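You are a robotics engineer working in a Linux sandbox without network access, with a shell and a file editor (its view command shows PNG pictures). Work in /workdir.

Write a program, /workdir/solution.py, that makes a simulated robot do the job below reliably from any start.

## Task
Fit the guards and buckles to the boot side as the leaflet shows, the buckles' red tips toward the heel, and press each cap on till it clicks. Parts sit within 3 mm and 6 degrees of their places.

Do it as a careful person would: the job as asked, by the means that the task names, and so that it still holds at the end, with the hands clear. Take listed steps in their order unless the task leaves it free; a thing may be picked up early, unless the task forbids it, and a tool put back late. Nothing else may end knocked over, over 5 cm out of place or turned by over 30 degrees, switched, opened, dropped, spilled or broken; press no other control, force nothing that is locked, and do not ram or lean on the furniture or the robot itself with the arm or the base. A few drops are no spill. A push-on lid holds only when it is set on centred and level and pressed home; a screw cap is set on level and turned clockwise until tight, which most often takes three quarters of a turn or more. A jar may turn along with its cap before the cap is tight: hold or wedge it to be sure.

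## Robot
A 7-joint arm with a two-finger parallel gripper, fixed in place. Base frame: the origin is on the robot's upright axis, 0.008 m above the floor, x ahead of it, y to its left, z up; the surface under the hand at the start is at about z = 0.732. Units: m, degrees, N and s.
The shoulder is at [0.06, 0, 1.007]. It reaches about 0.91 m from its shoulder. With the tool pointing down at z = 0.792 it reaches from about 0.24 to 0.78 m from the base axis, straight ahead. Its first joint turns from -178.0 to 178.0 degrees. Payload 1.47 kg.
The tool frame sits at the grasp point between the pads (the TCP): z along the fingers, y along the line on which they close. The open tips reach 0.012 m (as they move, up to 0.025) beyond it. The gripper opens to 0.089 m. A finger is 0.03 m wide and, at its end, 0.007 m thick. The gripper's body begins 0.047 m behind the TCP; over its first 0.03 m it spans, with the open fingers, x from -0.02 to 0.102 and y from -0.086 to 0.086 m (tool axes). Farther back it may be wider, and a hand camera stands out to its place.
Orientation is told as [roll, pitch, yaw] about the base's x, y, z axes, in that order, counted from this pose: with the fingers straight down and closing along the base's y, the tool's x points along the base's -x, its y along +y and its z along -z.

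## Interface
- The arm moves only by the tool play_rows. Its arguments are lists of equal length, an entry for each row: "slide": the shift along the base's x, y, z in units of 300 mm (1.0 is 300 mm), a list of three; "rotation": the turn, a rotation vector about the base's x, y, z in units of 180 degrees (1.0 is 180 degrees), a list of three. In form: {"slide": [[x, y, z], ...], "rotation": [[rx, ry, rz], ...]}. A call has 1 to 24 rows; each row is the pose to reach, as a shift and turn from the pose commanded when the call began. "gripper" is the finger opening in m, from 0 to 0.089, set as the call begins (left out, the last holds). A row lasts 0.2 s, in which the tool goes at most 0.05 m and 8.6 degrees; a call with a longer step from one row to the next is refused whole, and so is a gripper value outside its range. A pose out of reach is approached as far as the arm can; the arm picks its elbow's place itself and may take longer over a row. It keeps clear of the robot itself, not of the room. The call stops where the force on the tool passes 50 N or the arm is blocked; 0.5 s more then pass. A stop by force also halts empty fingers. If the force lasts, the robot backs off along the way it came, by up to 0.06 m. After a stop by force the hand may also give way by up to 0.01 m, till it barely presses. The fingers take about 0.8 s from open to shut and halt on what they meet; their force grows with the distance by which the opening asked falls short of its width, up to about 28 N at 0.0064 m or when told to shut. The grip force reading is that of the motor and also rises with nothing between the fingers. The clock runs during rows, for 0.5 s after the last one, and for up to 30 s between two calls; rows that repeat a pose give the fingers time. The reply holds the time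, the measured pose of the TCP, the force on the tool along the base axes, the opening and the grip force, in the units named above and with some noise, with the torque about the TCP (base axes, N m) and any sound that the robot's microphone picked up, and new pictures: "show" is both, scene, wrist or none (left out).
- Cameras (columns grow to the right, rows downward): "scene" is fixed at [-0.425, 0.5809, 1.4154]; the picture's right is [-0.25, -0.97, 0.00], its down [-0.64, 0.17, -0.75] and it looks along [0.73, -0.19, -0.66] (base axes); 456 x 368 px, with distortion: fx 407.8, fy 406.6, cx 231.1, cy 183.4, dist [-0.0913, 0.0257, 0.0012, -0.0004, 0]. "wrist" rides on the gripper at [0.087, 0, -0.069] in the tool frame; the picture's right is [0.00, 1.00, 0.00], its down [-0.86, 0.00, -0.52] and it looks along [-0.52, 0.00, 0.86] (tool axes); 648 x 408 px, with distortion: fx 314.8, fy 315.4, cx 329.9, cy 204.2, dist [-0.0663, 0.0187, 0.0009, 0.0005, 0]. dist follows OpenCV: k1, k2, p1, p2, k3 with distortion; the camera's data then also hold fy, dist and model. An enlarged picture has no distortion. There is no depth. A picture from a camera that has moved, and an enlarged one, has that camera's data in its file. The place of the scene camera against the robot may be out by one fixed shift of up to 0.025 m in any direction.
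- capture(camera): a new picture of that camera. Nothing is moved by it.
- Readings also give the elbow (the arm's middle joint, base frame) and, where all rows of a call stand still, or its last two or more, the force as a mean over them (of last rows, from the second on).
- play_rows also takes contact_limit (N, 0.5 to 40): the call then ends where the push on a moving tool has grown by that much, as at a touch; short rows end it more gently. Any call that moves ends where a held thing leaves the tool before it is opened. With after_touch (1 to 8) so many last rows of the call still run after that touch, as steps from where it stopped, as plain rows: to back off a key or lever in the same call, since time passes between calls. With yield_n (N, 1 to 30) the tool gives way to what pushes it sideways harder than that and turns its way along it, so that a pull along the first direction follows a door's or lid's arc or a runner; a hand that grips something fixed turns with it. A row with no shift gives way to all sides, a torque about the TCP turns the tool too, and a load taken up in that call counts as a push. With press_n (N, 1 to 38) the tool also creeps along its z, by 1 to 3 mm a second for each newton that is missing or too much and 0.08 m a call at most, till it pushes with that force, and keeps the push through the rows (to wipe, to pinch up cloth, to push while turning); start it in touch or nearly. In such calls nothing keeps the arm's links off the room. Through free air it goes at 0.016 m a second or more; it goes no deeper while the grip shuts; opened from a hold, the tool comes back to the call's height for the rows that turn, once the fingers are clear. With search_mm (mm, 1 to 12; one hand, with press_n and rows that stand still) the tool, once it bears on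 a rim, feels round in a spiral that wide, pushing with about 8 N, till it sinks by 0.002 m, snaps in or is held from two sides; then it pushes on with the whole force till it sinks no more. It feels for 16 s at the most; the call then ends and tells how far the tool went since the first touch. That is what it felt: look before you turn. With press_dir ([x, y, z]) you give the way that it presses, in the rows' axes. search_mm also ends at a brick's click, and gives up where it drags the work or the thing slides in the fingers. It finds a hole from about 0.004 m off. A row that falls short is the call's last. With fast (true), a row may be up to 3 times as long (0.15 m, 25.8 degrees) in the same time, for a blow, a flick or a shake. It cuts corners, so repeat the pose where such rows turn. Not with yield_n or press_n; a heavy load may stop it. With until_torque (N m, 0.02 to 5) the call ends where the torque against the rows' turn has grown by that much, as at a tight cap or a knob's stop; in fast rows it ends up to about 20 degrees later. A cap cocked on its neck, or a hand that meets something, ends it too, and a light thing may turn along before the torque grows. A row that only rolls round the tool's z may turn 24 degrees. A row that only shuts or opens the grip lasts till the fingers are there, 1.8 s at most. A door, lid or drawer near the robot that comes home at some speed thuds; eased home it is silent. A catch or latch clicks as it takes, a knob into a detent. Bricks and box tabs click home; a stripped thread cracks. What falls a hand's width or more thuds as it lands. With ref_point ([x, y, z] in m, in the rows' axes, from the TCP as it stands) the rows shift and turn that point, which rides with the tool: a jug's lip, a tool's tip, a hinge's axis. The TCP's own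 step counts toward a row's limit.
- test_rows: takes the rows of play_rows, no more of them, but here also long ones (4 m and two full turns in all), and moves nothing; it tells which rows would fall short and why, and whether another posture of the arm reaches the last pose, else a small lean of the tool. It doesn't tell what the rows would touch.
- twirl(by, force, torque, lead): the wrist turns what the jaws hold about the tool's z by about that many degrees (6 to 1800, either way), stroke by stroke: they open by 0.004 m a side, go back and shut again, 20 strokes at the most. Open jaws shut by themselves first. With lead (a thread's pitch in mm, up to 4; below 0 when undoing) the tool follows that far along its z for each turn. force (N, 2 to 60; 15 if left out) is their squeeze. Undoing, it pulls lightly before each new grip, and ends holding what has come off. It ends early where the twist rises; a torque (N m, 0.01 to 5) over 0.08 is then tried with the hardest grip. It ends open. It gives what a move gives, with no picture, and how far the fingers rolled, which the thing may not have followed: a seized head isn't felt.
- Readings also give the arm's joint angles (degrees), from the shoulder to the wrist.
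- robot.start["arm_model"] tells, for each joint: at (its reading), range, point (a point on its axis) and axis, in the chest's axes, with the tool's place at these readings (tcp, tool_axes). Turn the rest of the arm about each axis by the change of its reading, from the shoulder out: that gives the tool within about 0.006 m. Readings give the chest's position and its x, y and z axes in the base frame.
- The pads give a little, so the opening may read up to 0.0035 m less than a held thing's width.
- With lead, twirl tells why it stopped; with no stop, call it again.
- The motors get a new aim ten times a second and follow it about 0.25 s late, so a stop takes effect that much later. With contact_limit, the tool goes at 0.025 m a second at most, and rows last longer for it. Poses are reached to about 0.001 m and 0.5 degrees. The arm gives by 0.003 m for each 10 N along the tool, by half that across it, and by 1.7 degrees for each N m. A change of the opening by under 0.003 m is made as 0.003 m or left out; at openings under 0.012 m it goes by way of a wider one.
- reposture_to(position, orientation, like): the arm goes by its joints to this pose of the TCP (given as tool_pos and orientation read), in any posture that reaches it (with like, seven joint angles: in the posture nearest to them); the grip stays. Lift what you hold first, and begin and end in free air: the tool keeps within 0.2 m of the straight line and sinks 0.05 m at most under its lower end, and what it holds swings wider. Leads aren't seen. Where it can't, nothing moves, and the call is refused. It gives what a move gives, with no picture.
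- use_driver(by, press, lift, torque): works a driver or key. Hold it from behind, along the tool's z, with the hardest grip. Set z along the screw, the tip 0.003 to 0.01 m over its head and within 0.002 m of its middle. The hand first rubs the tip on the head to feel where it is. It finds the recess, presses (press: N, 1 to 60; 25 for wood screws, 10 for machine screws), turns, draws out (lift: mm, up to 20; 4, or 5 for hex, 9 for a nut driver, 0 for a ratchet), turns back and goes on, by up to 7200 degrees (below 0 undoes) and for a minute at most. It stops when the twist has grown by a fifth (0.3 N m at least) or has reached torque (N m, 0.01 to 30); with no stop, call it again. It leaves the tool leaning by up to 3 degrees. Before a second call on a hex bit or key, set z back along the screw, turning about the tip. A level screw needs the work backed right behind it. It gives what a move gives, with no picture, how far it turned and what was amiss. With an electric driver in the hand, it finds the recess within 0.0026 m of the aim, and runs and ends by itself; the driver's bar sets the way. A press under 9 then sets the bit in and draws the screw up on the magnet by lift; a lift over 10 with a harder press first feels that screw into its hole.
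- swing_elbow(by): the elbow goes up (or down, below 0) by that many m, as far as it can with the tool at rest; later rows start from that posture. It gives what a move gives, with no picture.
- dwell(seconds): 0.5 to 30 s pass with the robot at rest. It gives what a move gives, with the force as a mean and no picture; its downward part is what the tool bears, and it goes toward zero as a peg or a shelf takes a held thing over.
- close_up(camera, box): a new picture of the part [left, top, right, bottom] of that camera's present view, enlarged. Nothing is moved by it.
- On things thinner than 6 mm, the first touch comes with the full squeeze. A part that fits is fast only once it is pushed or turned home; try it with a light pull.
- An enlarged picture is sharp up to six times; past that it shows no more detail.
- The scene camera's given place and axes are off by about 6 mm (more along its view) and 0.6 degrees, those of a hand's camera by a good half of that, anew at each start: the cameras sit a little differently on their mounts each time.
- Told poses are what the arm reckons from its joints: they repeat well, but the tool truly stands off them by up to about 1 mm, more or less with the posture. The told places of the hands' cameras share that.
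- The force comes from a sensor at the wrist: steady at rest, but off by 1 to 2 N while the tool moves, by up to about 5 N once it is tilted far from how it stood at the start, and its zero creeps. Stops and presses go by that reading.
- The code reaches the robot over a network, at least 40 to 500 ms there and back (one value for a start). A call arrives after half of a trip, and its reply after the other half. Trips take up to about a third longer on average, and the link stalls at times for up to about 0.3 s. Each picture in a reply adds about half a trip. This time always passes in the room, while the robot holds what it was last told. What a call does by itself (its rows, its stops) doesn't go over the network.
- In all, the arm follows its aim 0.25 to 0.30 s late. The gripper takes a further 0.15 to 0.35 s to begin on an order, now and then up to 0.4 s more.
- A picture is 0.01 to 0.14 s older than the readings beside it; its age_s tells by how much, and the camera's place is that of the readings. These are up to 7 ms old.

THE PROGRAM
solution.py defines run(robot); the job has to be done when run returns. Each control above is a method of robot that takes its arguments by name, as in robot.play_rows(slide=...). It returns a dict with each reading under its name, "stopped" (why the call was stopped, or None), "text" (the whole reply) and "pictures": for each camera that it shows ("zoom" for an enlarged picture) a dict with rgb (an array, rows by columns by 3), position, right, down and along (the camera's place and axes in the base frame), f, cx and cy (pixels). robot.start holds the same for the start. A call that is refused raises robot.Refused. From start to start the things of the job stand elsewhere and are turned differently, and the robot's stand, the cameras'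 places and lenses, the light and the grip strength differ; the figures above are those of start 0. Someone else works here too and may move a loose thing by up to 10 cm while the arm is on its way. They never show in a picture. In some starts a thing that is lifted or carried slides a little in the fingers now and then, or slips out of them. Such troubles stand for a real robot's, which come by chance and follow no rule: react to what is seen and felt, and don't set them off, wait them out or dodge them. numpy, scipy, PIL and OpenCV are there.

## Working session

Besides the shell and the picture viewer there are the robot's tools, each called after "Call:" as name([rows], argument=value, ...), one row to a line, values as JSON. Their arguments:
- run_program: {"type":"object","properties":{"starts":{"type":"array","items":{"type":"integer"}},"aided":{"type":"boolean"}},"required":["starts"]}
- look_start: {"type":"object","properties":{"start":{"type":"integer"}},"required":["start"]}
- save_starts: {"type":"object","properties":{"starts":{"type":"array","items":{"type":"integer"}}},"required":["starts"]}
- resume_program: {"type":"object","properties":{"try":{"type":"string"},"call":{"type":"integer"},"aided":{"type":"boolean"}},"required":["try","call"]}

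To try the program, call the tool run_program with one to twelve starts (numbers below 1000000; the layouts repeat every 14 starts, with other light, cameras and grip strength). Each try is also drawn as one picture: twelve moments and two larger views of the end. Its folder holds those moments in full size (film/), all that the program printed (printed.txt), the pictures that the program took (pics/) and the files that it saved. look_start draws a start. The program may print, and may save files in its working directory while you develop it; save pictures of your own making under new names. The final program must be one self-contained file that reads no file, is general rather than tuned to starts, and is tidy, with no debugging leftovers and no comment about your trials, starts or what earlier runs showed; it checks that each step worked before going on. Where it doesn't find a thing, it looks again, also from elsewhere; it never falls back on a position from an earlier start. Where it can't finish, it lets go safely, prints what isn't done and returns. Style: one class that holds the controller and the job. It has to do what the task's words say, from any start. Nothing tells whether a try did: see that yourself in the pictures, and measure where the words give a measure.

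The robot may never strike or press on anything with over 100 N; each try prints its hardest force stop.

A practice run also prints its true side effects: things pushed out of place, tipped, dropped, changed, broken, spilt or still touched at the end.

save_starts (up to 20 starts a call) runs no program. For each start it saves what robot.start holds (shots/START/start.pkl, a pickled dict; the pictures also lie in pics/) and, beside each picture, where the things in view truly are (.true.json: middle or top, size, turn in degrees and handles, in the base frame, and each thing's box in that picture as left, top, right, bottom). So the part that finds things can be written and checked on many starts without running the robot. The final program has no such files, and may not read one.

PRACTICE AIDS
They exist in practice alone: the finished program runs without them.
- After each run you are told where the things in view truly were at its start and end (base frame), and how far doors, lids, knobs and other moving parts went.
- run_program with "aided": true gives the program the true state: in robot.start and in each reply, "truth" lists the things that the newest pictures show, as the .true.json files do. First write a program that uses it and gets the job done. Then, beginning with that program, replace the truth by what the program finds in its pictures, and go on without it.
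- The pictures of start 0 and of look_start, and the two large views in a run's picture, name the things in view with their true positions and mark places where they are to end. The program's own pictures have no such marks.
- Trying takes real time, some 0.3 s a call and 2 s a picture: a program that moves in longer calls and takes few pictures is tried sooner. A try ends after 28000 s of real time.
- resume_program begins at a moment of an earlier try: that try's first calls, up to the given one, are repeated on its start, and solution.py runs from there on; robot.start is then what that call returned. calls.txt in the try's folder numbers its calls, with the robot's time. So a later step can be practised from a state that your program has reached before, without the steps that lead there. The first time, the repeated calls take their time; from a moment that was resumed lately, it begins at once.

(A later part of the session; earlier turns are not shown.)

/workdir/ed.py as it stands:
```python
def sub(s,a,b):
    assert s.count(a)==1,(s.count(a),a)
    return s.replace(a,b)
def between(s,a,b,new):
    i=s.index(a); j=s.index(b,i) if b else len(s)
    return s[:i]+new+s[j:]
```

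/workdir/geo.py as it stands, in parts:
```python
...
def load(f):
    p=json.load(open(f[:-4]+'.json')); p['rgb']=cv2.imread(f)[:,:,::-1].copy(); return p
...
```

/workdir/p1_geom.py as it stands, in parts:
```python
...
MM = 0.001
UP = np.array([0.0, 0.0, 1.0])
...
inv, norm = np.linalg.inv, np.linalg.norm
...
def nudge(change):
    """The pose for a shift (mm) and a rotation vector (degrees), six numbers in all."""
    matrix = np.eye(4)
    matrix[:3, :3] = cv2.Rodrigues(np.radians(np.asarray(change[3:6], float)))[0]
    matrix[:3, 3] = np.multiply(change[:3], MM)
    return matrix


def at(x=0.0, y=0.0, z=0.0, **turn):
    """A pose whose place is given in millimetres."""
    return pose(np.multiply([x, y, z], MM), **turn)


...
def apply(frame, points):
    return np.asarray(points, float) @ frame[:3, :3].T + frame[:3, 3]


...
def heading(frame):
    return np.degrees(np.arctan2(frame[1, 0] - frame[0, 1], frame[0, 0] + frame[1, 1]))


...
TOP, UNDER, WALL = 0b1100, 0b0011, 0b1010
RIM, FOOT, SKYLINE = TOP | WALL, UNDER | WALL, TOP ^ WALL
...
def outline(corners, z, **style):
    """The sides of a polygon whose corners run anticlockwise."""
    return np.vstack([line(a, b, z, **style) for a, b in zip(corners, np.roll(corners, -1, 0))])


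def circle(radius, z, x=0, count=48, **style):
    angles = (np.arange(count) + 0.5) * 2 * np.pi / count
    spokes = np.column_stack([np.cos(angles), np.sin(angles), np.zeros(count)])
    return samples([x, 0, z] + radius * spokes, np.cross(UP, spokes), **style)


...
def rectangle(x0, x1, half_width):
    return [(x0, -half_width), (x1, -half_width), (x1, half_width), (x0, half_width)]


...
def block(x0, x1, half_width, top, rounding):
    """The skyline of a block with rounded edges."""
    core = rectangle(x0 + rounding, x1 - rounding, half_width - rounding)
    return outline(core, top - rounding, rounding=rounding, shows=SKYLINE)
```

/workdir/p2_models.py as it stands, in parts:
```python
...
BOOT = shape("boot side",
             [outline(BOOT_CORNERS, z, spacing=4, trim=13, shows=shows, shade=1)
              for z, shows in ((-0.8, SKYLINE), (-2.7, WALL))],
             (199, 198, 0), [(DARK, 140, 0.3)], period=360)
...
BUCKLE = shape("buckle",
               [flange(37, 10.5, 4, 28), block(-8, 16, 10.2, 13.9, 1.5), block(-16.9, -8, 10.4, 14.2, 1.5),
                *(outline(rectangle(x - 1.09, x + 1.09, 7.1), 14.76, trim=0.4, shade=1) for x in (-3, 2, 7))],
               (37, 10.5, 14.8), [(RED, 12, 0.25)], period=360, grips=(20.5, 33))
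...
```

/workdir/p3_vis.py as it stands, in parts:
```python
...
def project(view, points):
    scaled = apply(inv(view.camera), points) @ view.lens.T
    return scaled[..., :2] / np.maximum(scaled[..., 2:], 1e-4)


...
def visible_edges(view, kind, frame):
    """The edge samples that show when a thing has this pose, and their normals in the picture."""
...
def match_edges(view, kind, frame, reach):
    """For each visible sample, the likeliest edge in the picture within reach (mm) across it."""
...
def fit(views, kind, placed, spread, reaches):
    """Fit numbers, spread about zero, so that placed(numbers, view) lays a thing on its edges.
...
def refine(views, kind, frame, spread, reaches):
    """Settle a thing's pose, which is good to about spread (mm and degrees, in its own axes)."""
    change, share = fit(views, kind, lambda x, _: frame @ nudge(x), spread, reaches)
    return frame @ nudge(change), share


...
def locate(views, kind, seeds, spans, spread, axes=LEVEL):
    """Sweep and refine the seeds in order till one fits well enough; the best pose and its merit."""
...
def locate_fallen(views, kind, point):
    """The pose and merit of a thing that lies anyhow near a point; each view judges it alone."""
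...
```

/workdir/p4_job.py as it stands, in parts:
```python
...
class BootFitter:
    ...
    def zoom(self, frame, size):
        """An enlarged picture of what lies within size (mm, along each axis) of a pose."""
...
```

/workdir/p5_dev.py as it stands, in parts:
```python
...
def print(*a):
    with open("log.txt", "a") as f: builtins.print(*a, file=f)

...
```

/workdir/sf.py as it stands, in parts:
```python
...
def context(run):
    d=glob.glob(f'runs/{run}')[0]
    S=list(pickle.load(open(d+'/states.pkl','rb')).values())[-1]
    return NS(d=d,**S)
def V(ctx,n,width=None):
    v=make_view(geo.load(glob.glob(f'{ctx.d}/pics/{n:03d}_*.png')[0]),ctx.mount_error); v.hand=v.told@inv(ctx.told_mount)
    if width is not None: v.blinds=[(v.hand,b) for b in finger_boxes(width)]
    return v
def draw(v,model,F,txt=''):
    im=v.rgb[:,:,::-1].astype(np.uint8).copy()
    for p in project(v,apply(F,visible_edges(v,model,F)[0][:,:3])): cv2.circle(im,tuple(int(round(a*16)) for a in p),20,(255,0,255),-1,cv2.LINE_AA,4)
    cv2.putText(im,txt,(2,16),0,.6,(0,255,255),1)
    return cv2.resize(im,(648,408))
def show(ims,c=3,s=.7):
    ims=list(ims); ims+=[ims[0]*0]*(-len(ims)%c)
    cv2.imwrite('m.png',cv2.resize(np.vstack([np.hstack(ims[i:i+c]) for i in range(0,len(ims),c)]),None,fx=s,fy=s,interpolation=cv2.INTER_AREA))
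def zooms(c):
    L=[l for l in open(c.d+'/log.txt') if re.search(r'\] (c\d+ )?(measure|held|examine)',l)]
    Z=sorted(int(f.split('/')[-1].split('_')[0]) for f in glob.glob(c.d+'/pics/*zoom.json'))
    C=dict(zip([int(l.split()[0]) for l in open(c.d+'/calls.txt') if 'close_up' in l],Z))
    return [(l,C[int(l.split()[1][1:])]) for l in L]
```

```bash
cd /workdir && cat > st.py <<'E'
import sys,re,glob,numpy as np
np.set_printoptions(precision=1, suppress=True, linewidth=220)
for d in sorted(sum((glob.glob(f'runs/{r}_start*') for r in sys.argv[1:]),[])):
    seat=None; out={}; srch=set()
    for l in open(d+'/log.txt'):
        m=re.match(r'== call \d+ seat (\d+)',l)
        if m: seat=int(m[1])
        if l.startswith('   search'): srch.add(seat)
        m=re.match(r'   seated \[(.*?)\]',l)
        if m and seat not in out: out[seat]=np.array(m[1].split(),float)
    print(d[-3:],' '.join(f"{out[s][0]:4.1f},{out[s][1]:4.1f}{'*' if s in srch else ' '}" if s in out else ' '*10 for s in (0,1,2,4,6,7,8,9,10,12,14,15,16,17)), len(srch))
E
python3 st.py 026 027; grep -n "calibrate\|board boot" runs/027_start113/log.txt | cut -c1-150; ls runs/027_start113; 
```

```text
100 -0.2, 0.2   0.5,-0.3*  0.3, 0.2* -0.4, 0.2  -0.5, 0.1  -0.2, 0.2   0.2, 0.6   0.5, 0.3* -0.3,-0.4  -0.4, 0.1                                              6
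101  0.4,-0.0  -0.2, 0.4  -0.1, 0.2   0.0, 0.2  -0.6, 0.5   0.7, 0.9   0.2, 0.1   0.1, 0.3* -0.3, 0.0  -0.3, 0.3*  0.3, 0.6  -1.0, 0.3* -0.3, 0.2  -0.2, 0.2  5
102  0.3,-0.1  -0.5,-0.4   0.5, 0.0* -0.2, 0.4   0.2, 0.4  -0.1, 0.3   0.2, 0.4  -0.3,-0.1  -0.1,-0.4  -0.5,-0.1   0.0,-0.3  -1.8, 0.2* -0.2,-0.0   0.2, 0.4  4
103  0.2, 0.1   0.2,-0.1  -0.2,-0.2  -0.3, 0.4   0.2, 0.5  -0.1,-0.0  -0.2, 0.3  -0.3, 0.7   0.2, 0.4* -0.0, 0.2   0.3, 0.2  -0.2, 0.3* -0.4,-0.1   0.5, 0.0* 5
104 -0.2, 0.3  -0.3, 0.2*  0.2, 0.1* -0.5, 0.0  -0.2, 0.8  -0.7, 0.5   0.2, 0.3  -0.2, 0.2  -0.4, 0.0* -0.7, 0.3* -0.4,-0.1  -1.1, 0.1*  0.3,-0.2   0.1, 0.3  7
105  0.1,-0.4   0.5, 0.2  -0.5, 0.3* -0.5, 0.2   0.3, 0.1  -1.0, 0.6*  0.5, 0.4  -0.5, 0.2  -0.1, 0.1* -0.1, 0.6*  0.1, 0.6* -0.1,-0.1   0.0,-0.4  -0.1, 0.0* 10
106  1.2, 0.3*  0.6,-0.0* -0.0,-0.2*  0.2, 0.2*  0.0, 0.4  -0.1, 0.3  -0.2, 0.4  -0.3,-0.4   0.2, 0.3* -0.9, 0.3  -0.5, 0.0  -1.5, 0.5*  0.4,-0.2   0.2,-0.8  9
107 -0.2, 0.1   0.0, 0.1   0.1,-0.1* -0.1,-0.1   0.0, 0.1  -0.3, 0.1  -0.1, 0.0  -0.2, 0.5  -0.3, 0.4* -0.3, 0.4*                                             6
108  0.7,-0.6* -0.3, 0.4   0.3,-0.2* -0.2, 0.1  -0.3, 0.0   0.6,-0.0   0.2, 0.5  -0.4, 0.0   0.1, 0.1  -0.5, 0.6*                                             4
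109  0.2,-0.1  -0.0, 0.1  -0.2, 0.1* -0.3,-0.3*  0.3, 0.6   0.3,-0.2   0.4,-0.2   0.2,-0.3   0.2, 0.5* -0.1,-0.0                                              5
110  0.3, 0.2  -0.4,-0.1   0.4,-0.0  -0.0, 0.2   0.4,-0.5* -0.4, 0.2   0.1,-0.3*  0.1, 0.1   0.1,-0.0  -0.2,-0.4  -0.1,-0.3   0.5,-0.0  -0.0,-0.2  -0.2, 0.0* 4
111  0.9,-0.3* -0.0, 0.4  -0.1, 0.4* -0.0, 0.2  -0.3, 0.3  -0.4, 0.2  -0.2, 0.1   0.4, 0.1* -0.1,-0.2  -0.2,-0.2                                              6
112 -0.6, 0.6   0.2,-0.5  -1.0, 0.1   0.2,-0.3* -0.2,-0.2  -0.6, 0.6  -0.2, 0.2  -0.2,-0.2   0.0,-0.1* -0.4,-0.4   0.2,-0.4                                   4
113  0.5, 0.4* -0.2,-0.3   0.4, 0.2* -0.3,-0.0  -0.7, 0.0*  0.2,-0.1   0.1, 0.4                                                                               4
114 -1.0,-0.4* -0.6,-0.5* -0.5,-0.2* -0.2,-0.1* -0.0, 0.6  -0.5,-0.6* -0.7, 0.1  -0.2,-0.1  -0.0, 0.1* -0.2,-0.1  -0.2, 0.3* -0.5, 0.3  -0.6,-0.1   0.1, 0.2* 9
115 -0.3, 0.2*  0.2, 0.1* -0.8,-0.3   0.1, 0.2* -0.5, 0.2  -0.1, 0.4  -0.0, 0.2   0.0, 0.3  -0.1, 0.1  -0.2, 0.4  -0.2, 0.6* -1.0, 0.3*  0.2, 0.5   0.0,-0.2* 9
116  0.1, 0.6* -0.6,-0.2   0.5,-0.4*  0.6, 0.2  -0.5,-0.1   0.0, 0.2  -0.2, 0.3* -0.2, 0.3  -0.1, 0.3* -0.1, 0.7* -0.3, 0.4  -1.1, 0.1* -0.6, 0.1  -0.0, 0.1  9
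117 -0.3, 0.2   0.3,-0.4  -0.5,-0.3* -0.2,-0.5* -0.2, 0.6  -0.4,-0.2                                                                                          4
118  0.0, 0.0  -0.1, 0.1  -0.2,-0.4* -0.2,-0.2*  0.7,-0.5*  0.0, 0.2  -0.2, 0.1  -0.3, 0.5   0.2,-0.2   0.0,-0.4  -0.1, 0.2  -1.0, 0.1* -0.1, 0.3   0.4, 0.1* 7
119  0.5,-0.2  -0.0, 0.3  -0.0, 0.1* -0.7, 0.2   0.2,-0.2  -0.1, 0.3  -0.0,-0.0   0.1, 0.3   0.0, 0.5  -0.3,-0.3  -0.3,-0.2  -1.2, 0.3*  0.3, 0.1   0.1,-0.1  4
121  0.5,-0.3  -0.0, 0.5   0.0,-0.3  -0.1, 0.2   0.1, 0.7  -0.4, 0.6  -0.6, 0.2   0.0, 0.0  -0.1, 0.2  -0.2,-0.2   0.4, 0.3  -0.3, 0.0* -0.2,-0.1   0.4, 0.1* 4
122 -0.4, 0.2  -0.4, 0.3   0.3,-0.0*  0.3, 0.2*  0.3, 0.6   0.2, 0.6   0.2, 0.4* -0.6, 0.3   0.1, 0.1  -0.1,-0.1  -0.3, 0.2* -0.3, 0.3* -0.2, 0.3   0.5, 0.1* 7
123  0.0,-0.2  -0.3, 0.5   0.4,-0.3   0.3, 0.2  -0.2, 0.7   0.5, 0.1   0.2,-0.0   0.2,-0.1* -0.3, 0.3* -0.3, 0.3* -0.2,-0.0  -0.0,-0.1   0.7, 0.5  -0.1, 0.2  5
125 -0.2, 0.5  -0.1, 0.3   0.6, 0.3* -0.2,-0.1   0.1, 0.6   0.5, 0.2   0.2, 0.4  -0.2, 0.5   0.0, 0.1  -0.1, 0.6* -0.1, 0.5  -1.8, 0.1* -0.1, 0.1   0.1, 0.1* 6
4:calibrate [ 1.78 -1.27  4.34 -0.    0.07  0.5   0.36  2.95 -3.33  0.12  0.21 -0.44] 0.9290681502086231
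75:  [34] c75 board boot side: at [ 0.2 -1.1  0.1] 0 lean 0 d [ 0.2 -1.1  0.1] [-0.  -0.   0.1] share 0.96 score 0.00 n 47
88:  [38] c94 board boot side: at [-0.5  1.   0.1] 0 lean 0 d [-0.5  1.   0.1] [ 0. -0.  0.] share 1.00 score 0.00 n 64
100:  [43] c112 board boot side: at [-0.8 -0.6  0.1] 0 lean 0 d [-0.8 -0.6  0.1] [-0. -0. -0.] share 1.00 score 0.00 n 55
115:  [48] c139 board boot side: at [-1.3 -0.8 -0. ] 0 lean 0 d [-1.3 -0.8 -0. ] [-0.   0.  -0.2] share 1.00 score 0.00 n 53
130:  [53] c166 board boot side: at [-0.5  1.3 -0. ] 0 lean 0 d [-0.5  1.3 -0. ] [-0. -0.  0.] share 1.00 score 0.00 n 54
145:  [58] c192 board boot side: at [-1.5  1.1  0. ] 0 lean 0 d [-1.5  1.1  0. ] [-0.  -0.  -0.1] share 1.00 score 0.00 n 71
165:  [64] c230 board boot side: at [ 2.1  1.  -0.2] 0 lean 0 d [ 2.1  1.  -0.2] [-0. -0.  0.] share 1.00 score 0.00 n 76
176:  [68] c246 board boot side: at [1.4 0.  0.2] 0 lean 0 d [1.4 0.  0.2] [-0. -0. -0.] share 1.00 score 0.00 n 91
187:  [72] c263 board boot side: at [ 0.5  0.9 -0.3] 0 lean 0 d [ 0.5  0.9 -0.3] [-0. -0.  0.] share 0.96 score 0.00 n 98
339:  [138] c414 board boot side: at [0.8 0.3 0.1] 0 lean 0 d [0.8 0.3 0.1] [ 0.  -0.   0.2] share 0.66 score 0.00 n 77
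345:  [140] c422 board boot side: at [0.7 0.3 0. ] 0 lean 0 d [0.7 0.3 0. ] [ 0.  -0.   0.1] share 0.69 score 0.00 n 75
calls.txt
film
film.png
log.txt
pics
printed.txt
solution.py
states.pkl
tiles0.jpg
tiles1.jpg
tiles2.jpg
tiles3.jpg
tiles4.jpg
```

```bash
cd /workdir && cat runs/027_start113/printed.txt | head -50 | cut -c1-250; grep -n "capture" runs/027_start113/calls.txt | head -40 | cut -c1-80; ls runs/027_start113/pics | grep -c png
```

```text
3:3 6.3 s capture
5:5 10.3 s capture
7:7 12.6 s capture
9:9 16.1 s capture
11:11 19.8 s capture
13:13 22.2 s capture
15:15 25.8 s capture
17:17 29.6 s capture
34:34 37.6 s capture
37:37 46.0 s capture
75:75 128.2 s capture
94:94 172.2 s capture
112:112 196.1 s capture
139:139 237.4 s capture
166:166 276.9 s capture
192:192 312.1 s capture
230:230 369.9 s capture
246:246 392.3 s capture
263:263 416.4 s capture
282:282 448.6 s capture
293:293 453.6 s capture
297:297 462.2 s capture
316:316 501.7 s capture
329:329 511.5 s capture
333:333 518.5 s capture
350:350 557.0 s capture
361:361 562.7 s capture
367:367 574.2 s capture
381:381 611.6 s capture
392:392 617.6 s capture
397:397 624.9 s capture
414:414 660.8 s capture
422:422 672.0 s capture
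178
```

```bash
cd /workdir && cat >> sf.py <<'E'
def caps(c):
    Z=sorted(int(f.split('/')[-1].split('_')[0]) for f in glob.glob(c.d+'/pics/*wrist.json'))
    K=[int(l.split()[0]) for l in open(c.d+'/calls.txt') if 'capture' in l]
    return dict(zip(K,Z[-len(K):]))
E
cat > t.py <<'E'
exec(open('sf.py').read())
c=context('027_start113'); C=caps(c)
ims=[draw(V(c,C[n]),BOOT,c.board,str(n)) for n in (230,414)]
show(ims,2,1.2)
E
python3 t.py
```

```text
(no output)
```

View /workdir/m.png

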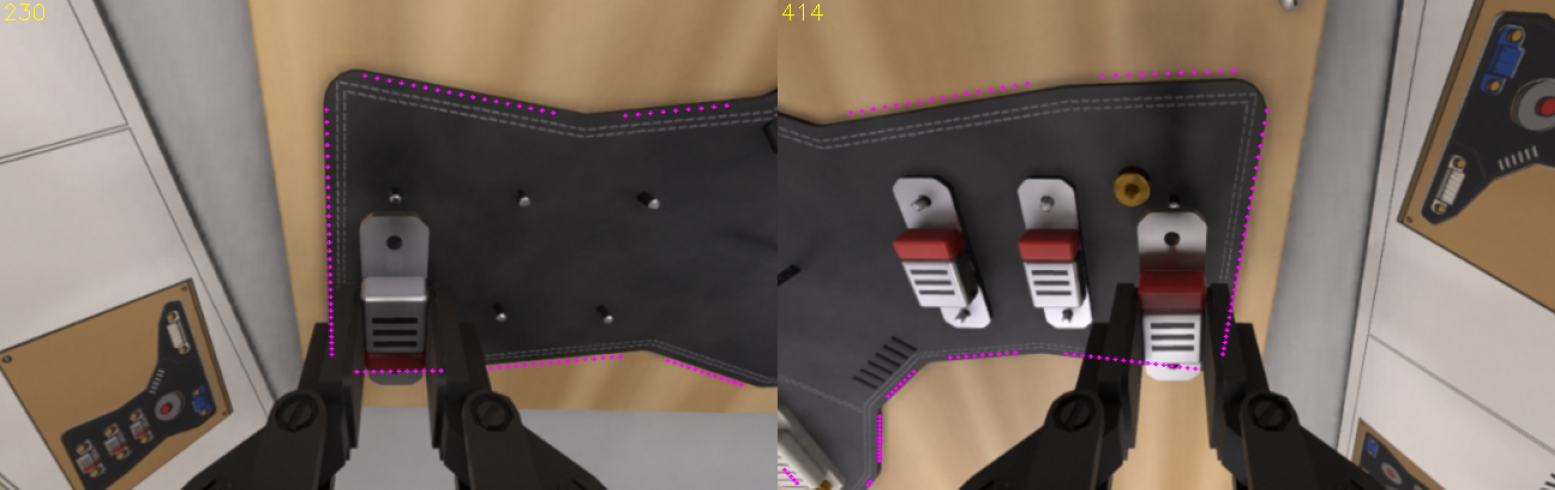

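```bash
cd /workdir && cat > t.py <<'E'
import sys,re,glob,numpy as np
np.set_printoptions(precision=2, suppress=True, linewidth=220)
P=[(132,-65),(-35,-64),(95,-65),(169,-65),(-62,-64),(-8,-64),(-6,165),(-6,117),(-6,69),(-34,165),(22,165),(-34,117),(22,117),(-34,69),(22,69),(0,0),(0,0),(0,0)]
for d in sorted(sum((glob.glob(f'runs/{r}_start*') for r in sys.argv[1:]),[])):
    A=[];b=[];sh=[]
    for l in open(d+'/log.txt'):
        if l.startswith('calib'): cal=re.sub(' +',' ',l[10:].strip())[:-14]
        m=re.match(r'== call \d+ seat (\d+)',l)
        if m: x,y=P[int(m[1])]
        m=re.search(r'board boot side: at \[(.*?)\].*share (\S+)',l)
        if m: v=np.array(m[1].split(),float); A+=[[1,0,-y/57.3],[0,1,x/57.3]]; b+=[v[0],v[1]]; sh.append(float(m[2]))
    A=np.array(A);b=np.array(b);s=np.linalg.lstsq(A,b,rcond=None)[0]
    print(d[-3:],s,'max',abs(b).max(),'res',abs(A@s-b).max().round(1),min(sh),cal)
E
python3 t.py 026 027
```

```text
100 [ 0.24  0.27 -0.09] max 0.9 res 0.4 0.95 [-5.05 -0.95 3.85 -0.01 0.01 0.34 -3.28 3.19 -1.02 0.17 -0.29 -0.48] 0.96
101 [-0.1   0.3  -0.25] max 0.9 res 0.4 0.98 [ 5.12 1.27 -2.9 0. 0.04 0.89 0.81 -3.53 1.22 0.38 0.34 -0.78] 0.99
102 [-0.07  0.19 -0.05] max 0.5 res 0.4 0.97 [-1.11 -0.36 -2.56 -0.1 -0.03 -0.02 -0.97 -0. 3.57 -0. -0.06 0.01] 0.99
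103 [-0.12  0.01 -0.09] max 0.6 res 0.4 0.96 [ 0.48 -6.01 -4.81 -0.01 -0.03 0.39 1.23 2.22 7.28 -0.14 -0.23 -0.44] 0.98
104 [-0.29  0.08 -0.07] max 0.7 res 0.6 0.98 [-0.15 0.47 -4.44 -0.04 -0.02 0.1 1.42 -3.65 3.68 -0.25 -0
105 [ 0.25 -0.38  0.16] max 0.8 res 0.5 0.96 [ 0.77 -2.74 -1.82 0.01 -0.05 0.23 -1.21 -2.33 1.27 -0.09 0.17 -0.16] 0.99
106 [ 0.15  0.18 -0.07] max 0.6 res 0.7 0.96 [ 5.96 4.6 -0.36 -0.02 0.07 0.56 2.95 -1.51 1.1 0.02 0.63 -0.36] 0.93
107 [ 0.14  0.22 -0.04] max 0.6 res 0.5 0.92 [ 4.77 -4.01 5.12 -0.01 0.06 0.25 -1.09 3.36 -1.34 -0.39 0.39 -0.07] 0.98
108 [ 0.18 -0.09  0.07] max 0.6 res 0.4 0.96 [ 0.14 -2.89 -2.01 -0.03 -0. 0.2 -2.05 2.46 3.35 0.07 0.02 -0.15] 0.99
109 [ 0.13 -0.11  0.12] max 0.7 res 0.6 0.96 [ 0.42 -3.03 1.11 -0.04 -0.03 -0.13 3.06 3.37 0.44 0.05 -0.29 0.05] 0.99
110 [ 0.28 -0.16  0.26] max 0.9 res 0.5 0.97 [ 1.43 -4.04 -1.69 -0.03 -0.04 -0.1 1.85 1.54 3.4 -0.17 -0.05 0.09] 0.99
111 [ 0.36 -0.17  0.01] max 0.7 res 0.9 0.95 [-1.09 2.05 7.62 -0.03 0.01 -0.11 -2.39 -0.41 -7.53 -0.06 0.11 0.1 ] 0.97
112 [ 0.5  -0.04  0.37] max 1.5 res 0.6 0.83 [ 0.18 0.85 1.68 -0.08 -0. -0.48 -0.67 1.72 0.24 0.11 -0.04 0.41] 0.95
113 [-0.15  0.53 -0.54] max 2.1 res 1.0 0.66 [ 1.78 -1.27 4.34 -0. 0.07 0.5 0.36 2.95 -3.33 0.12 0.21 -0.44] 0.92
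114 [ 0.05 -0.4   0.02] max 0.9 res 0.6 0.92 [-0.02 4.34 3.21 0.06 -0.02 -0.28 -1.48 -1.99 -3.41 0.04 0.01 0.23] 0.99
115 [-0.1  -0.08 -0.06] max 0.4 res 0.3 0.96 [ 3.64 -2.67 5.48 0.04 -0.03 0.24 4.19 -0.16 -3.65 -0.12 -0.05 -0.25] 0.99
116 [0.1  0.14 0.07] max 0.8 res 0.5 0.94 [ 1.78 -0.45 4.51 -0.01 0.02 -0.03 1.9 0.84 -3.58 -0.24 -0.16 -0.04] 0.99
117 [ 0.27 -0.38  0.23] max 0.9 res 0.5 0.94 [ 0.5 -4.95 -7.26 0.01 -0.07 -0.11 1.18 2.18 9.4 0.12 -0.12 0.04] 0.98
118 [0.2  0.08 0.15] max 0.7 res 0.6 0.97 [ 1.22 1.62 3.33 -0.04 -0.05 0.06 1.21 -0.47 -2.95 0.06 0
119 [-0.28  0.34 -0.25] max 1.0 res 0.5 0.97 [ 6.04 3. 2.44 -0.03 -0. 0.32 -0.4 -2.39 -4.7 0.27 0
121 [ 0.2  -0.21  0.01] max 0.6 res 0.4 0.97 [ 0.09 -1.74 -4.45 0.03 0.05 0.07 -1.78 0.86 5. 0.17 0.18 -0.02] 0.99
122 [ 0.62 -0.42  0.35] max 1.2 res 0.4 0.95 [ 1.69 -2.78 0.71 0.01 0.02 -0.01 -0.78 4.77 0.8 0.19 0.03 0.03] 0.95
123 [ 0.38 -0.18  0.25] max 0.8 res 0.3 0.97 [ 3.62 6.55 0.83 -0.02 0.03 -0.05 3.75 -2.74 -2.88 0.34 
125 [-0.3   0.12 -0.07] max 0.9 res 0.6 0.97 [-3. -4.13 1.45 -0.02 -0.01 -0.19 1.07 1.89 1.5 -0.28 -0.55 0.05] 0.9
```

```bash
cd /workdir && cat > t.py <<'E'
exec(open('sf.py').read())
import json
for r in ('027_start113','026_start106','027_start112','027_start122','027_start115'):
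    c=context(r); C=caps(c); ks=sorted(C)[1:6]
    vs=[V(c,C[k],87) for k in ks]
    print(r)
    for k,v in zip(ks,vs):
        f,sh=refine([v],BOOT,c.board,(3,3,3,.02,.02,1),(4,3,1.5,1))
        D=inv(c.board)@f
        j=json.load(open(glob.glob(f'{c.d}/pics/{C[k]:03d}_*.json')[0]))
        print('  ',k,D[:3,3]/MM,round(heading(D),2),round(sh,2),j.get('age_s'),len(visible_edges(v,BOOT,f)[0]))
    def placed(change, view):
        return view.camera @ inv(view.camera @ nudge(change[6:])) @ c.board @ nudge(change[:6])
    print(fit(vs,BOOT,placed,(10, 10, 15, 0.03, 0.03, 2, 4, 4, 6, 0.4, 0.4, 0.4),(3,2,1.5,1)))
    print(fit(vs,BOOT,placed,(10, 10, 15, 0.5, 0.5, 2, 4, 4, 6, 0.4, 0.4, 0.4),(3,2,1.5,1)))
E
python3 t.py
```

```text
027_start113
   5 [ 0.15 -0.3  -0.2 ] -0.09 0.94 0.114 143
   7 [-0.17  0.16 -0.07] -0.02 0.99 0.092 153
   9 [-0.03 -0.04  0.05] 0.0 1.0 0.112 132
   11 [-0.16 -0.02  0.1 ] -0.06 1.0 0.115 163
   13 [ 0.61  0.14 -0.21] -0.13 1.0 0.099 109
(array([-0.02,  0.01,  0.1 , -0.01,  0.04, -0.02,  0.13,  0.02, -0.1 , -0.  , -0.03,  0.01]), np.float64(0.9242857142857143))
(array([-0.06,  0.07,  0.16, -0.03,  0.08, -0.06,  0.19,  0.01, -0.14, -0.01, -0.05,  0.04]), np.float64(0.92))
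026_start106
   5 [ 0.15 -0.02  0.05] -0.03 1.0 0.043 144
   7 [0.04 0.23 0.26] -0.05 1.0 0.034 163
   9 [-0.11  0.25  0.12] -0.03 1.0 0.047 133
   11 [-0.11 -0.17 -0.15] -0.06 1.0 0.047 182
   13 [0.06 0.96 0.26] -0.14 1.0 0.034 112
(array([-0.02,  0.02,  0.03, -0.01,  0.04, -0.03,  0.09,  0.  , -0.03, -0.  , -0.02,  0.01]), np.float64(0.9277929155313351))
(array([-0.07,  0.07,  0.14, -0.04,  0.09, -0.07,  0.16, -0.01, -0.13, -0.02, -0.04,  0.04]), np.float64(0.9291553133514986))
027_start112
   5 [-0.02  0.34  0.39] 0.11 1.0 0.11 144
   7 [0.12 0.07 0.43] -0.09 1.0 0.13 155
   9 [ 0.23  0.   -0.25] 0.05 1.0 0.114 134
   11 [ 0.2  -0.28 -0.45] 0.02 1.0 0.131 161
   13 [-0.01 -0.02  0.14] 0.08 1.0 0.134 109
(array([-0.06,  0.13,  0.13, -0.05,  0.01, -0.03, -0.03, -0.04, -0.07, -0.01,  0.  ,  0.03]), np.float64(0.957325746799431))
(array([-0.15,  0.3 ,  0.4 , -0.15,  0.06, -0.08, -0.08, -0.08, -0.27, -0.04,  0.01,  0.05]), np.float64(0.9545454545454546))
027_start122
   5 [-0.03  3.62  0.13] 0.05 1.0 0.034 67
   7 [-1.3   1.1  -0.43] 0.07 1.0 0.05 173
   9 [0. 0. 0.] 0.0 0.0 0.031 0
   11 [-1.1  -0.44 -0.5 ] -0.0 1.0 0.045 190
   13 [ 0.04 -0.07 -0.06] 0.03 1.0 0.039 141
(array([-0.76,  0.06,  4.52,  0.01, -0.  ,  0.49, -0.75,  1.62, -4.49,  0.04,  0.13, -0.43]), np.float64(1.0))
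(array([-0.83, -0.03,  4.13,  0.09, -0.04,  0.51, -0.64,  1.82, -4.14,  0.08,  0.11, -0.46]), np.float64(1.0))
027_start115
   5 [ 0.04 -0.09 -0.04] 0.03 1.0 0.027 145
   9 [-0.15  0.08 -0.09] -0.01 0.99 0.019 160
   11 [-0.05 -0.16 -0.25] -0.0 1.0 0.019 130
   13 [-0.11  0.09  0.28] -0.02 1.0 0.017 172
   15 [-0.11 -0.03 -0.09] -0.05 1.0 0.016 110
(array([ 0.02, -0.05, -0.06,  0.02, -0.03,  0.02, -0.02,  0.03,  0.02,  0.01,  0.01, -0.01]), np.float64(0.99860529986053))
(array([ 0.04, -0.08, -0.13,  0.04, -0.05,  0.03,  0.01,  0.04,  0.07,  0.01,  0.  , -0.02]), np.float64(0.99860529986053))
```

```bash
cd /workdir && grep "examine" runs/027_start117/log.txt | awk 'NR%3==0' | sed 's/  */ /g' | cut -c1-150 | head -40; cat t2.py; cat > t.py <<'E'
exec(open('sf.py').read())
c=context('027_start117'); Z=[(l,n) for l,n in zooms(c) if 'examine' in l]
for i in range(0,len(Z),3):
    l=Z[i][0]
    if float(l.split('score')[1].split()[0])>0.2:
        n=Z[i][1]; print(l,n)
        ns=sorted(int(f.split('/')[-1].split('_')[0]) for f in glob.glob(c.d+'/pics/*zoom.json')); k=ns.index(n)
        vs=[V(c,m,87) for m in ns[k-2:k+1]]
        F,m=locate_fallen(vs,BUCKLE,(c.board@at(-139,112,-8))[:3,3]); print(m,ns[k-2:k+1])
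        pickle.dump(F,open('tmp/F117.pkl','wb'))
        show([draw(v,BUCKLE,F) for v in vs],2,1); break
E
python3 t.py
```

```text
 [54] c65 examine brass cap: at [380.6 1.1 -13.8] 104 lean 0 d [-2.5 3.2 -9.8] [ -0.2 -0.5 103.5] score 0.77 n 112
 [104] c265 examine brass cap: at [407. -53.5 -13.4] -102 lean 1 d [-0.8 4. -9.4] [ 0.5 0.9 -102.1] score 0.78 n 112
 [107] c271 examine buckle: at [-139.3 111.9 -6.6] 91 lean 90 d [-14.5 12. 1.4] [69.2 70.4 69.8] score 0.23 n 267
 [110] c279 examine buckle: at [-35.2 -69. -1.7] -179 lean 25 d [ 1.7 -3.2 -11.7] [ 37.6 -8.4 -175. ] score 0.13 n 239
 [113] c285 examine buckle: at [-32.6 -67.5 3.1] -179 lean 12 d [-20.5 9.1 -6.9] [ -18.5 5.3 -178.1] score 0.11 n 259
 [116] c293 examine buckle: at [432.2 58.8 -4.8] -176 lean 88 d [10.3 26.4 -0.8] [ -45.1 -114.6 -127.1] score 0.05 n 173
 [119] c303 examine buckle: at [428.3 11.2 -17.3] -106 lean 21 d [ -2. -3.2 -13.3] [ -21.9 -10.4 -104.9] score 0.02 n 254
 [132] c327 examine brass cap: at [407. -53.7 -13.5] 1 lean 0 d [-1.7 3.5 -9.5] [ 0.2 -0.4 0.7] score 0.81 n 112
 [135] c333 examine buckle: at [429.2 54.8 -17.7] 161 lean 27 d [ 6.7 22.1 -13.7] [ -1.4 -37.7 157.3] score 0.04 n 254
 [138] c341 examine buckle: at [-35.7 -69.1 -2.5] -179 lean 23 d [ 2.4 -3.3 -12.5] [ 35.8 -6.7 -175.2] score 0.13 n 252
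 [141] c347 examine buckle: at [-36.3 -68.5 1.3] 180 lean 12 d [-24.5 9.7 -8.7] [-18.3 2.5 178.7] score 0.13 n 232
 [144] c355 examine buckle: at [-140.9 112.1 -6.1] 91 lean 99 d [-14.8 12. 1.9] [75.7 77. 65.2] score 0.23 n 156
 [147] c365 examine buckle: at [432.7 11.2 -15.1] -103 lean 21 d [ 1.7 -2.9 -11.1] [ 3.3 -24.4 -101.9] score 0.02 n 267
 [160] c391 examine brass cap: at [380.5 1.1 -13.6] 1 lean 0 d [-3. 3.1 -9.6] [ 0.1 -0.2 0.6] score 0.79 n 112
 [163] c397 examine brass cap: at [406.9 -53.9 -13.9] 1 lean 0 d [-1.1 3.6 -9.9] [-0.1 0.1 0.7] score 0.79 n 112
 [166] c405 examine buckle: at [437.6 69.9 -6.8] 120 lean 101 d [15.6 37.5 -2.8] [ -8.2 -115.8 83.2] score 0.04 n 232
 [169] c413 examine buckle: at [-34.9 -68.6 4.1] 180 lean 7 d [ 3.2 -2.6 -5.9] [ -1.2 11.4 179.2] score 0.14 n 257
 [172] c421 examine buckle: at [-32. -68.6 1. ] 180 lean 4 d [-15.6 -2.9 -9. ] [ -2. 6.1 179.7] score 0.13 n 244
 [175] c427 examine buckle: at [-139.2 111.7 -6.9] 91 lean 91 d [-14.1 11.8 1.1] [69.8 70.9 69.5] score 0.23 n 267
 [178] c440 examine buckle: at [431.2 13.6 -13.6] -105 lean 4 d [ 0.6 -0.3 -9.6] [ 2.2 -3.9 -104.5] score 0.02 n 256
 [191] c464 examine brass cap: at [380.5 1.3 -13.5] 52 lean 0 d [-2.5 3.7 -9.5] [ 0.1 -0.3 52.4] score 0.77 n 112
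 [194] c470 examine brass cap: at [461.7 -27.3 -13.5] -154 lean 1 d [-0.3 3.8 -9.5] [ 0.6 0.7 -153.6] score 0.78 n 112
 [197] c479 examine brass cap: at [406.8 -53.7 -13.5] -51 lean 0 d [-1.8 3.7 -9.5] [ 0.1 -0. -50.8] score 0.78 n 109
 [200] c485 examine buckle: at [434.5 57.8 -4.9] -175 lean 88 d [12.9 25.4 -0.9] [ -45.1 -113.7 -127.5] score 0.05 n 174
 [203] c495 examine buckle: at [-35.8 -69. -2.3] -179 lean 25 d [ 1.2 -4. -12.3] [ 37.7 -7.1 -174.5] score 0.12 n 252
 [206] c501 examine buckle: at [-32.5 -69. 0.4] 180 lean 7 d [-17.2 -4.7 -9.6] [ 0.6 10.5 179.5] score 0.12 n 241
 [209] c512 examine buckle: at [-139.4 111.9 -6.8] 91 lean 92 d [-14.5 12.2 1.2] [70. 71.2 69.4] score 0.23 n 267
 [212] c521 examine buckle: at [431.1 13.6 -13.3] -105 lean 3 d [ 1. -0.5 -9.3] [ 2.1 -2.5 -104.9] score 0.02 n 256
exec(open('sf.py').read())
def d(f,kind): B=inv(c.board)@f; return (B@kind.core)[:3,3]/MM,Rotation.from_matrix(B[:3,:3]).as_euler('ZYX',degrees=True)
for r,kind,ns,p in (('022_start8',SLIDER,(146,148,150),(124,-72)),('022_start8',SLIDER,(188,190,192),(95,-74)),('022_start8',SLIDER,(138,140,143),(203,-86)),('023_start0',CAP,(519,521,523),(146,100)),('020_start10',CAP,(244,249,251),(58,-101))):
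  c=context(r)
  f,m=locate_fallen([V(c,n,87) for n in ns],kind,(c.board@at(*p,9))[:3,3]); print('=>',round(m,2),d(f,kind))
  [52] c65 examine brass cap: at [380.6   1.1 -13.8] 104 lean 0 d [-2.5  3.2 -9.8] [ -0.2  -0.5 103.5] score 0.77 n 109
 77
0.0 [72, 74, 77]
```

View /workdir/m.png

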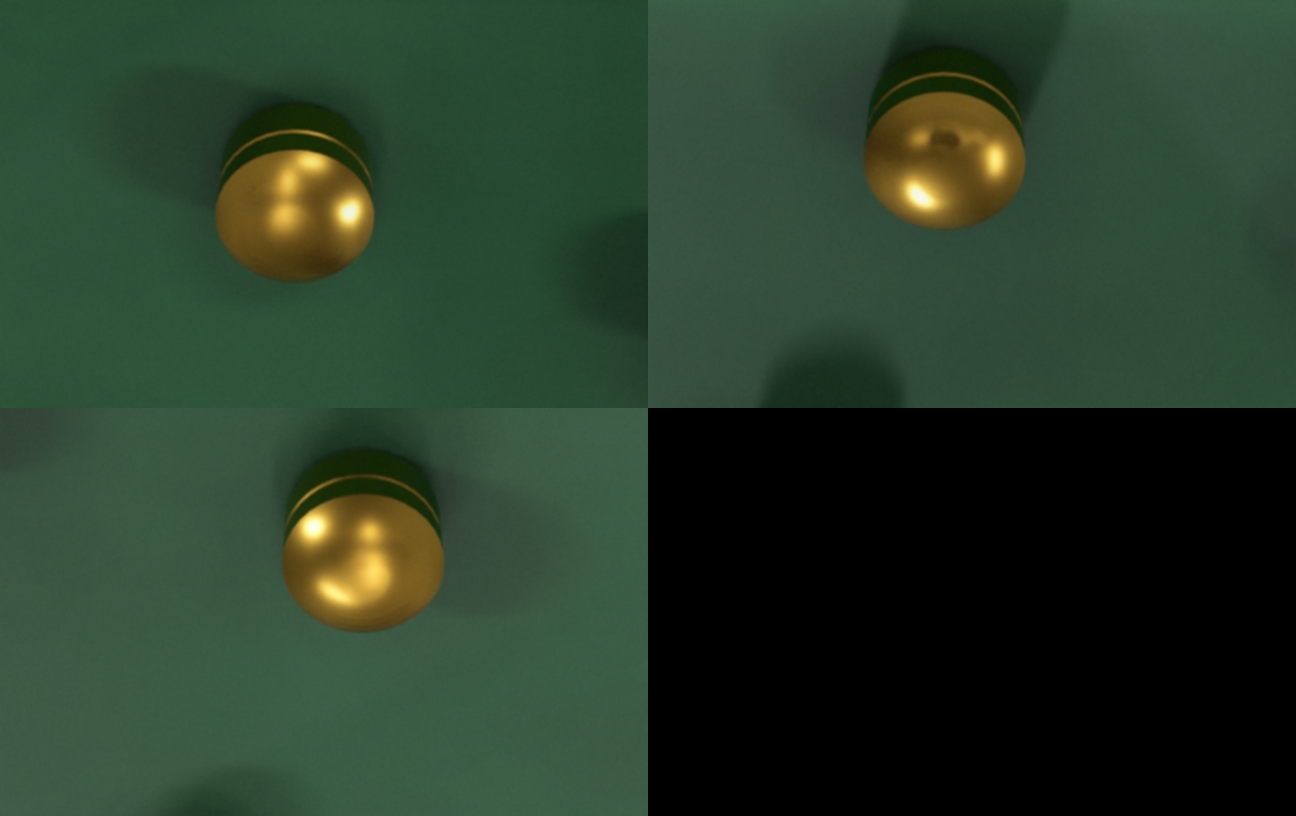

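```bash
cd /workdir && sed -i "s/if 'examine' in l\]/if 'examine buckle' in l]/; s/,2,1); break/,3,.8); break/" t.py && python3 t.py
```

```text
  [105] c271 examine buckle: at [-139.3  111.9   -6.6] 91 lean 90 d [-14.5  12.    1.4] [69.2 70.4 69.8] score 0.23 n 156
 307
0.14964298768228948 [303, 305, 307]
```

View /workdir/m.png

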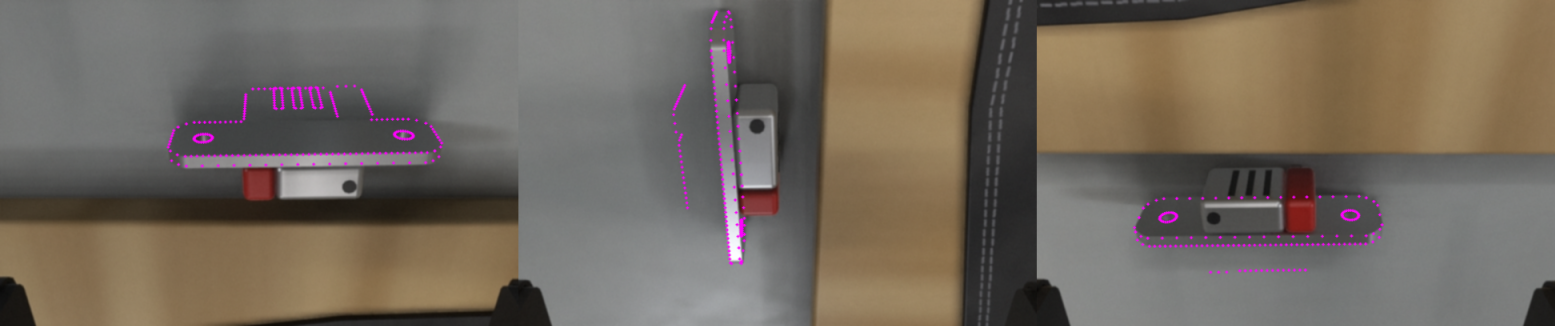

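```bash
cd /workdir && python3 - <<'E'
from ed import *
s=open('p2_models.py').read()
s=between(s,'def block(','# ---------------------------------------------------------------- the things','''def block(x0, x1, half_width, top, rounding):
    """The skyline of a rounded block on a flange, and its upright edges, which count from the side."""
    core = rectangle(x0 + rounding, x1 - rounding, half_width - rounding)
    uprights = [[x * MM, y * MM, z * MM, *UP, np.sign(2 * x - x0 - x1), np.sign(y), -1.6, rounding * MM, WALL, 0]
                for x, y in core for z in np.linspace(4, top - rounding, 8)]
    return np.vstack([outline(core, top - rounding, rounding=rounding, shows=SKYLINE), uprights])


''')
open('p2_models.py','w').write(s)
E
cat >> sf.py <<'E'
def drawm(v,model,F,txt='',reach=.35):
    im=v.rgb[:,:,::-1].astype(np.uint8).copy()
    m=match_edges(v,model,F,reach); P=project(v,apply(F,m.points))
    ok=(abs(((P-m.found)*m.normals).sum(1))<.4*m.span)&(m.weight>0)
    for p,o in zip(P,ok): cv2.circle(im,tuple(int(round(a*16)) for a in p),12,(0,255,0) if o else (255,0,255),-1,cv2.LINE_AA,4)
    x,y=np.clip(P.mean(0).astype(int)-180,0,[648-360,408-360]); im=im[y:y+360,x:x+360].copy()
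    cv2.putText(im,txt,(2,16),0,.6,(0,255,255),1)
    return im
E
cat > t.py <<'E'
exec(open('sf.py').read())
c=context('027_start117')
vs=[V(c,m,87) for m in (303,305,307)]
for p in ((-139,112,-8),(-125,100,-8),(-130,110,-8)):
    F,m=locate_fallen(vs,BUCKLE,(c.board@at(*p))[:3,3]); B=inv(c.board)@F; print(m,B[:3,3]/MM,Rotation.from_matrix(B[:3,:3]).as_euler('ZYX',degrees=True))
F=c.board@at(-139.3,111.9,-6.6,yaw=91,roll=90)
F,m=locate(vs,BUCKLE,[F],(1,1,1),(2,2,2,5,5,5)); print(m)
R=[locate([v],BUCKLE,[F],(1.5,)*3,(.5,.5,.5,1.5,1.5,1.5)) for v in vs]
show([drawm(v,BUCKLE,f,f'{m:.2f}') for v,(f,m) in zip(vs,R)],3,1.5)
E
python3 t.py
```

```text
0.14964298768228948 [-136.84  112.1    -6.68] [-89.04   0.06  90.08]
0.23196247816376467 [-139.28  111.88   -6.62] [91.03 -0.04 90.31]
0.1731947177247941 [-139.27  111.85   -6.67] [91.11  0.21 90.16]
0.2092735073301527Traceback (most recent call last):
  File "<stdin>", line 3, in <module>
  File "/workdir/ed.py", line 5, in between
    i=s.index(a); j=s.index(b,i) if b else len(s)
ValueError: substring not found
```

View /workdir/m.png

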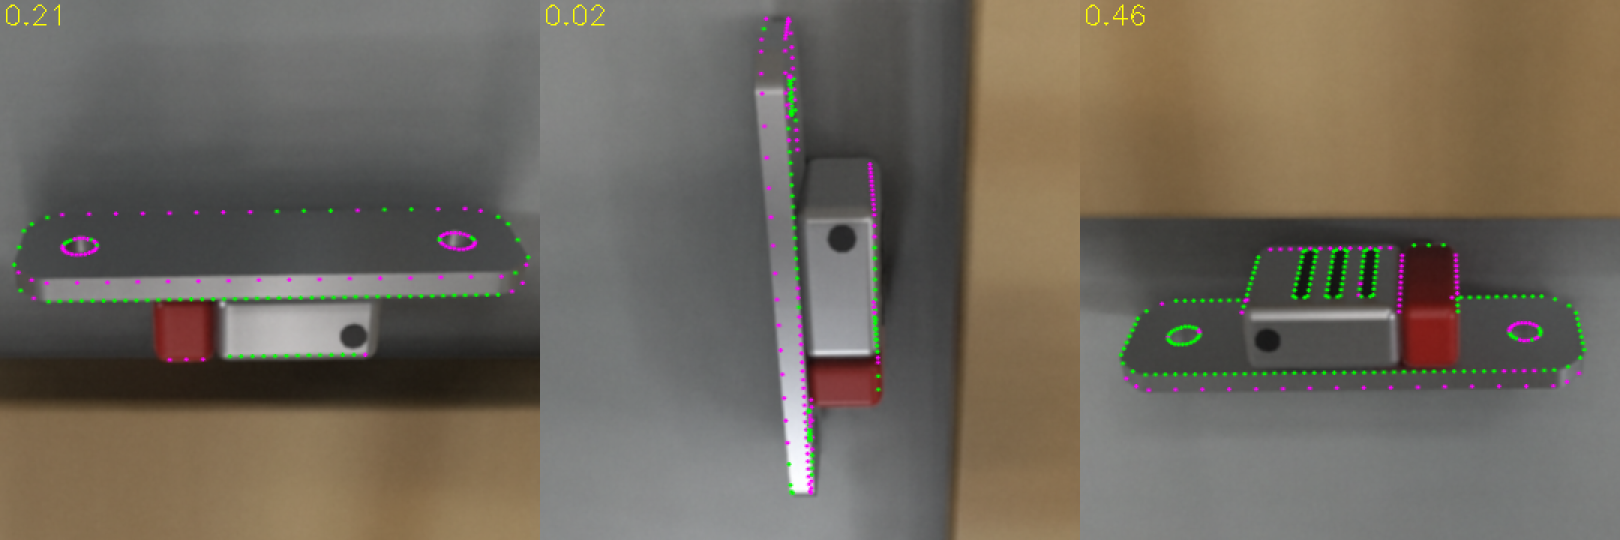

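```bash
cd /workdir && python3 - <<'E'
import json,glob
f=sorted(glob.glob('shots/0/pics/*scene*.true.json')+glob.glob('shots/0/*scene*.true.json'))[0]
j=json.load(open(f))
for t in (j if isinstance(j,list) else j['things']):
    if 'cap' not in t['name'] or 'red' in t['name']: print({k:v for k,v in t.items() if k in('name','middle','size','top')})
E
python3 - <<'E'
import re,glob,numpy as np
D={}
for d in glob.glob('/workdir/runs/02[67]_start*'):
    for l in open(d+'/log.txt'):
        m=re.search(r'(measure|held) (.*?): at \[(.*?)\].* d \[(.*?)\].*score (\S+)',l)
        if m and float(m[5])>.4: D.setdefault((m[1],m[2]),[]).append([*np.array(m[4].split(),float),float(m[5])])
for k,v in sorted(D.items()): print(k,len(v),np.median(v,0).round(2),np.percentile(np.array(v)[:,3],5).round(2))
E
```

```text
{'name': 'blue heel guard', 'size': [0.072, 0.03, 0.014]}
{'name': 'white toe slider', 'size': [0.092, 0.024, 0.014]}
{'name': 'lever buckle', 'size': [0.074, 0.021, 0.015]}
{'name': 'lever buckle', 'size': [0.074, 0.021, 0.015]}
{'name': 'lever buckle', 'size': [0.074, 0.021, 0.015]}
{'name': 'yellow ankle pad', 'size': [0.052, 0.052, 0.008]}
{'name': 'grey ankle disc', 'size': [0.056, 0.056, 0.01]}
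('held', 'blue heel guard') 48 [-0.1   0.   -0.1   0.68] 0.46
('held', 'brass cap') 559 [-0.1   0.1   0.    0.57] 0.46
('held', 'buckle') 155 [0.   0.   0.1  0.63] 0.52
('held', 'grey ankle disc') 40 [0.1  0.   0.   0.74] 0.67
('held', 'red cap') 32 [ 0.15  0.   -0.15  0.74] 0.67
('held', 'white toe slider') 55 [0.   0.   0.   0.71] 0.46
('held', 'yellow ankle pad') 43 [-0.6   0.1   1.1   0.72] 0.67
('measure', 'blue heel guard') 130 [0.1  0.3  0.4  0.79] 0.64
('measure', 'brass cap') 965 [-0.1   0.2   0.3   0.77] 0.62
('measure', 'buckle') 431 [0.   0.1  0.7  0.62] 0.49
('measure', 'grey ankle disc') 132 [0.2 0.1 0.1 0.8] 0.58
('measure', 'red cap') 111 [0.   0.5  0.5  0.72] 0.64
('measure', 'white toe slider') 136 [0.1  0.1  0.5  0.75] 0.6
('measure', 'yellow ankle pad') 135 [0.3  0.3  0.1  0.94] 0.78
```

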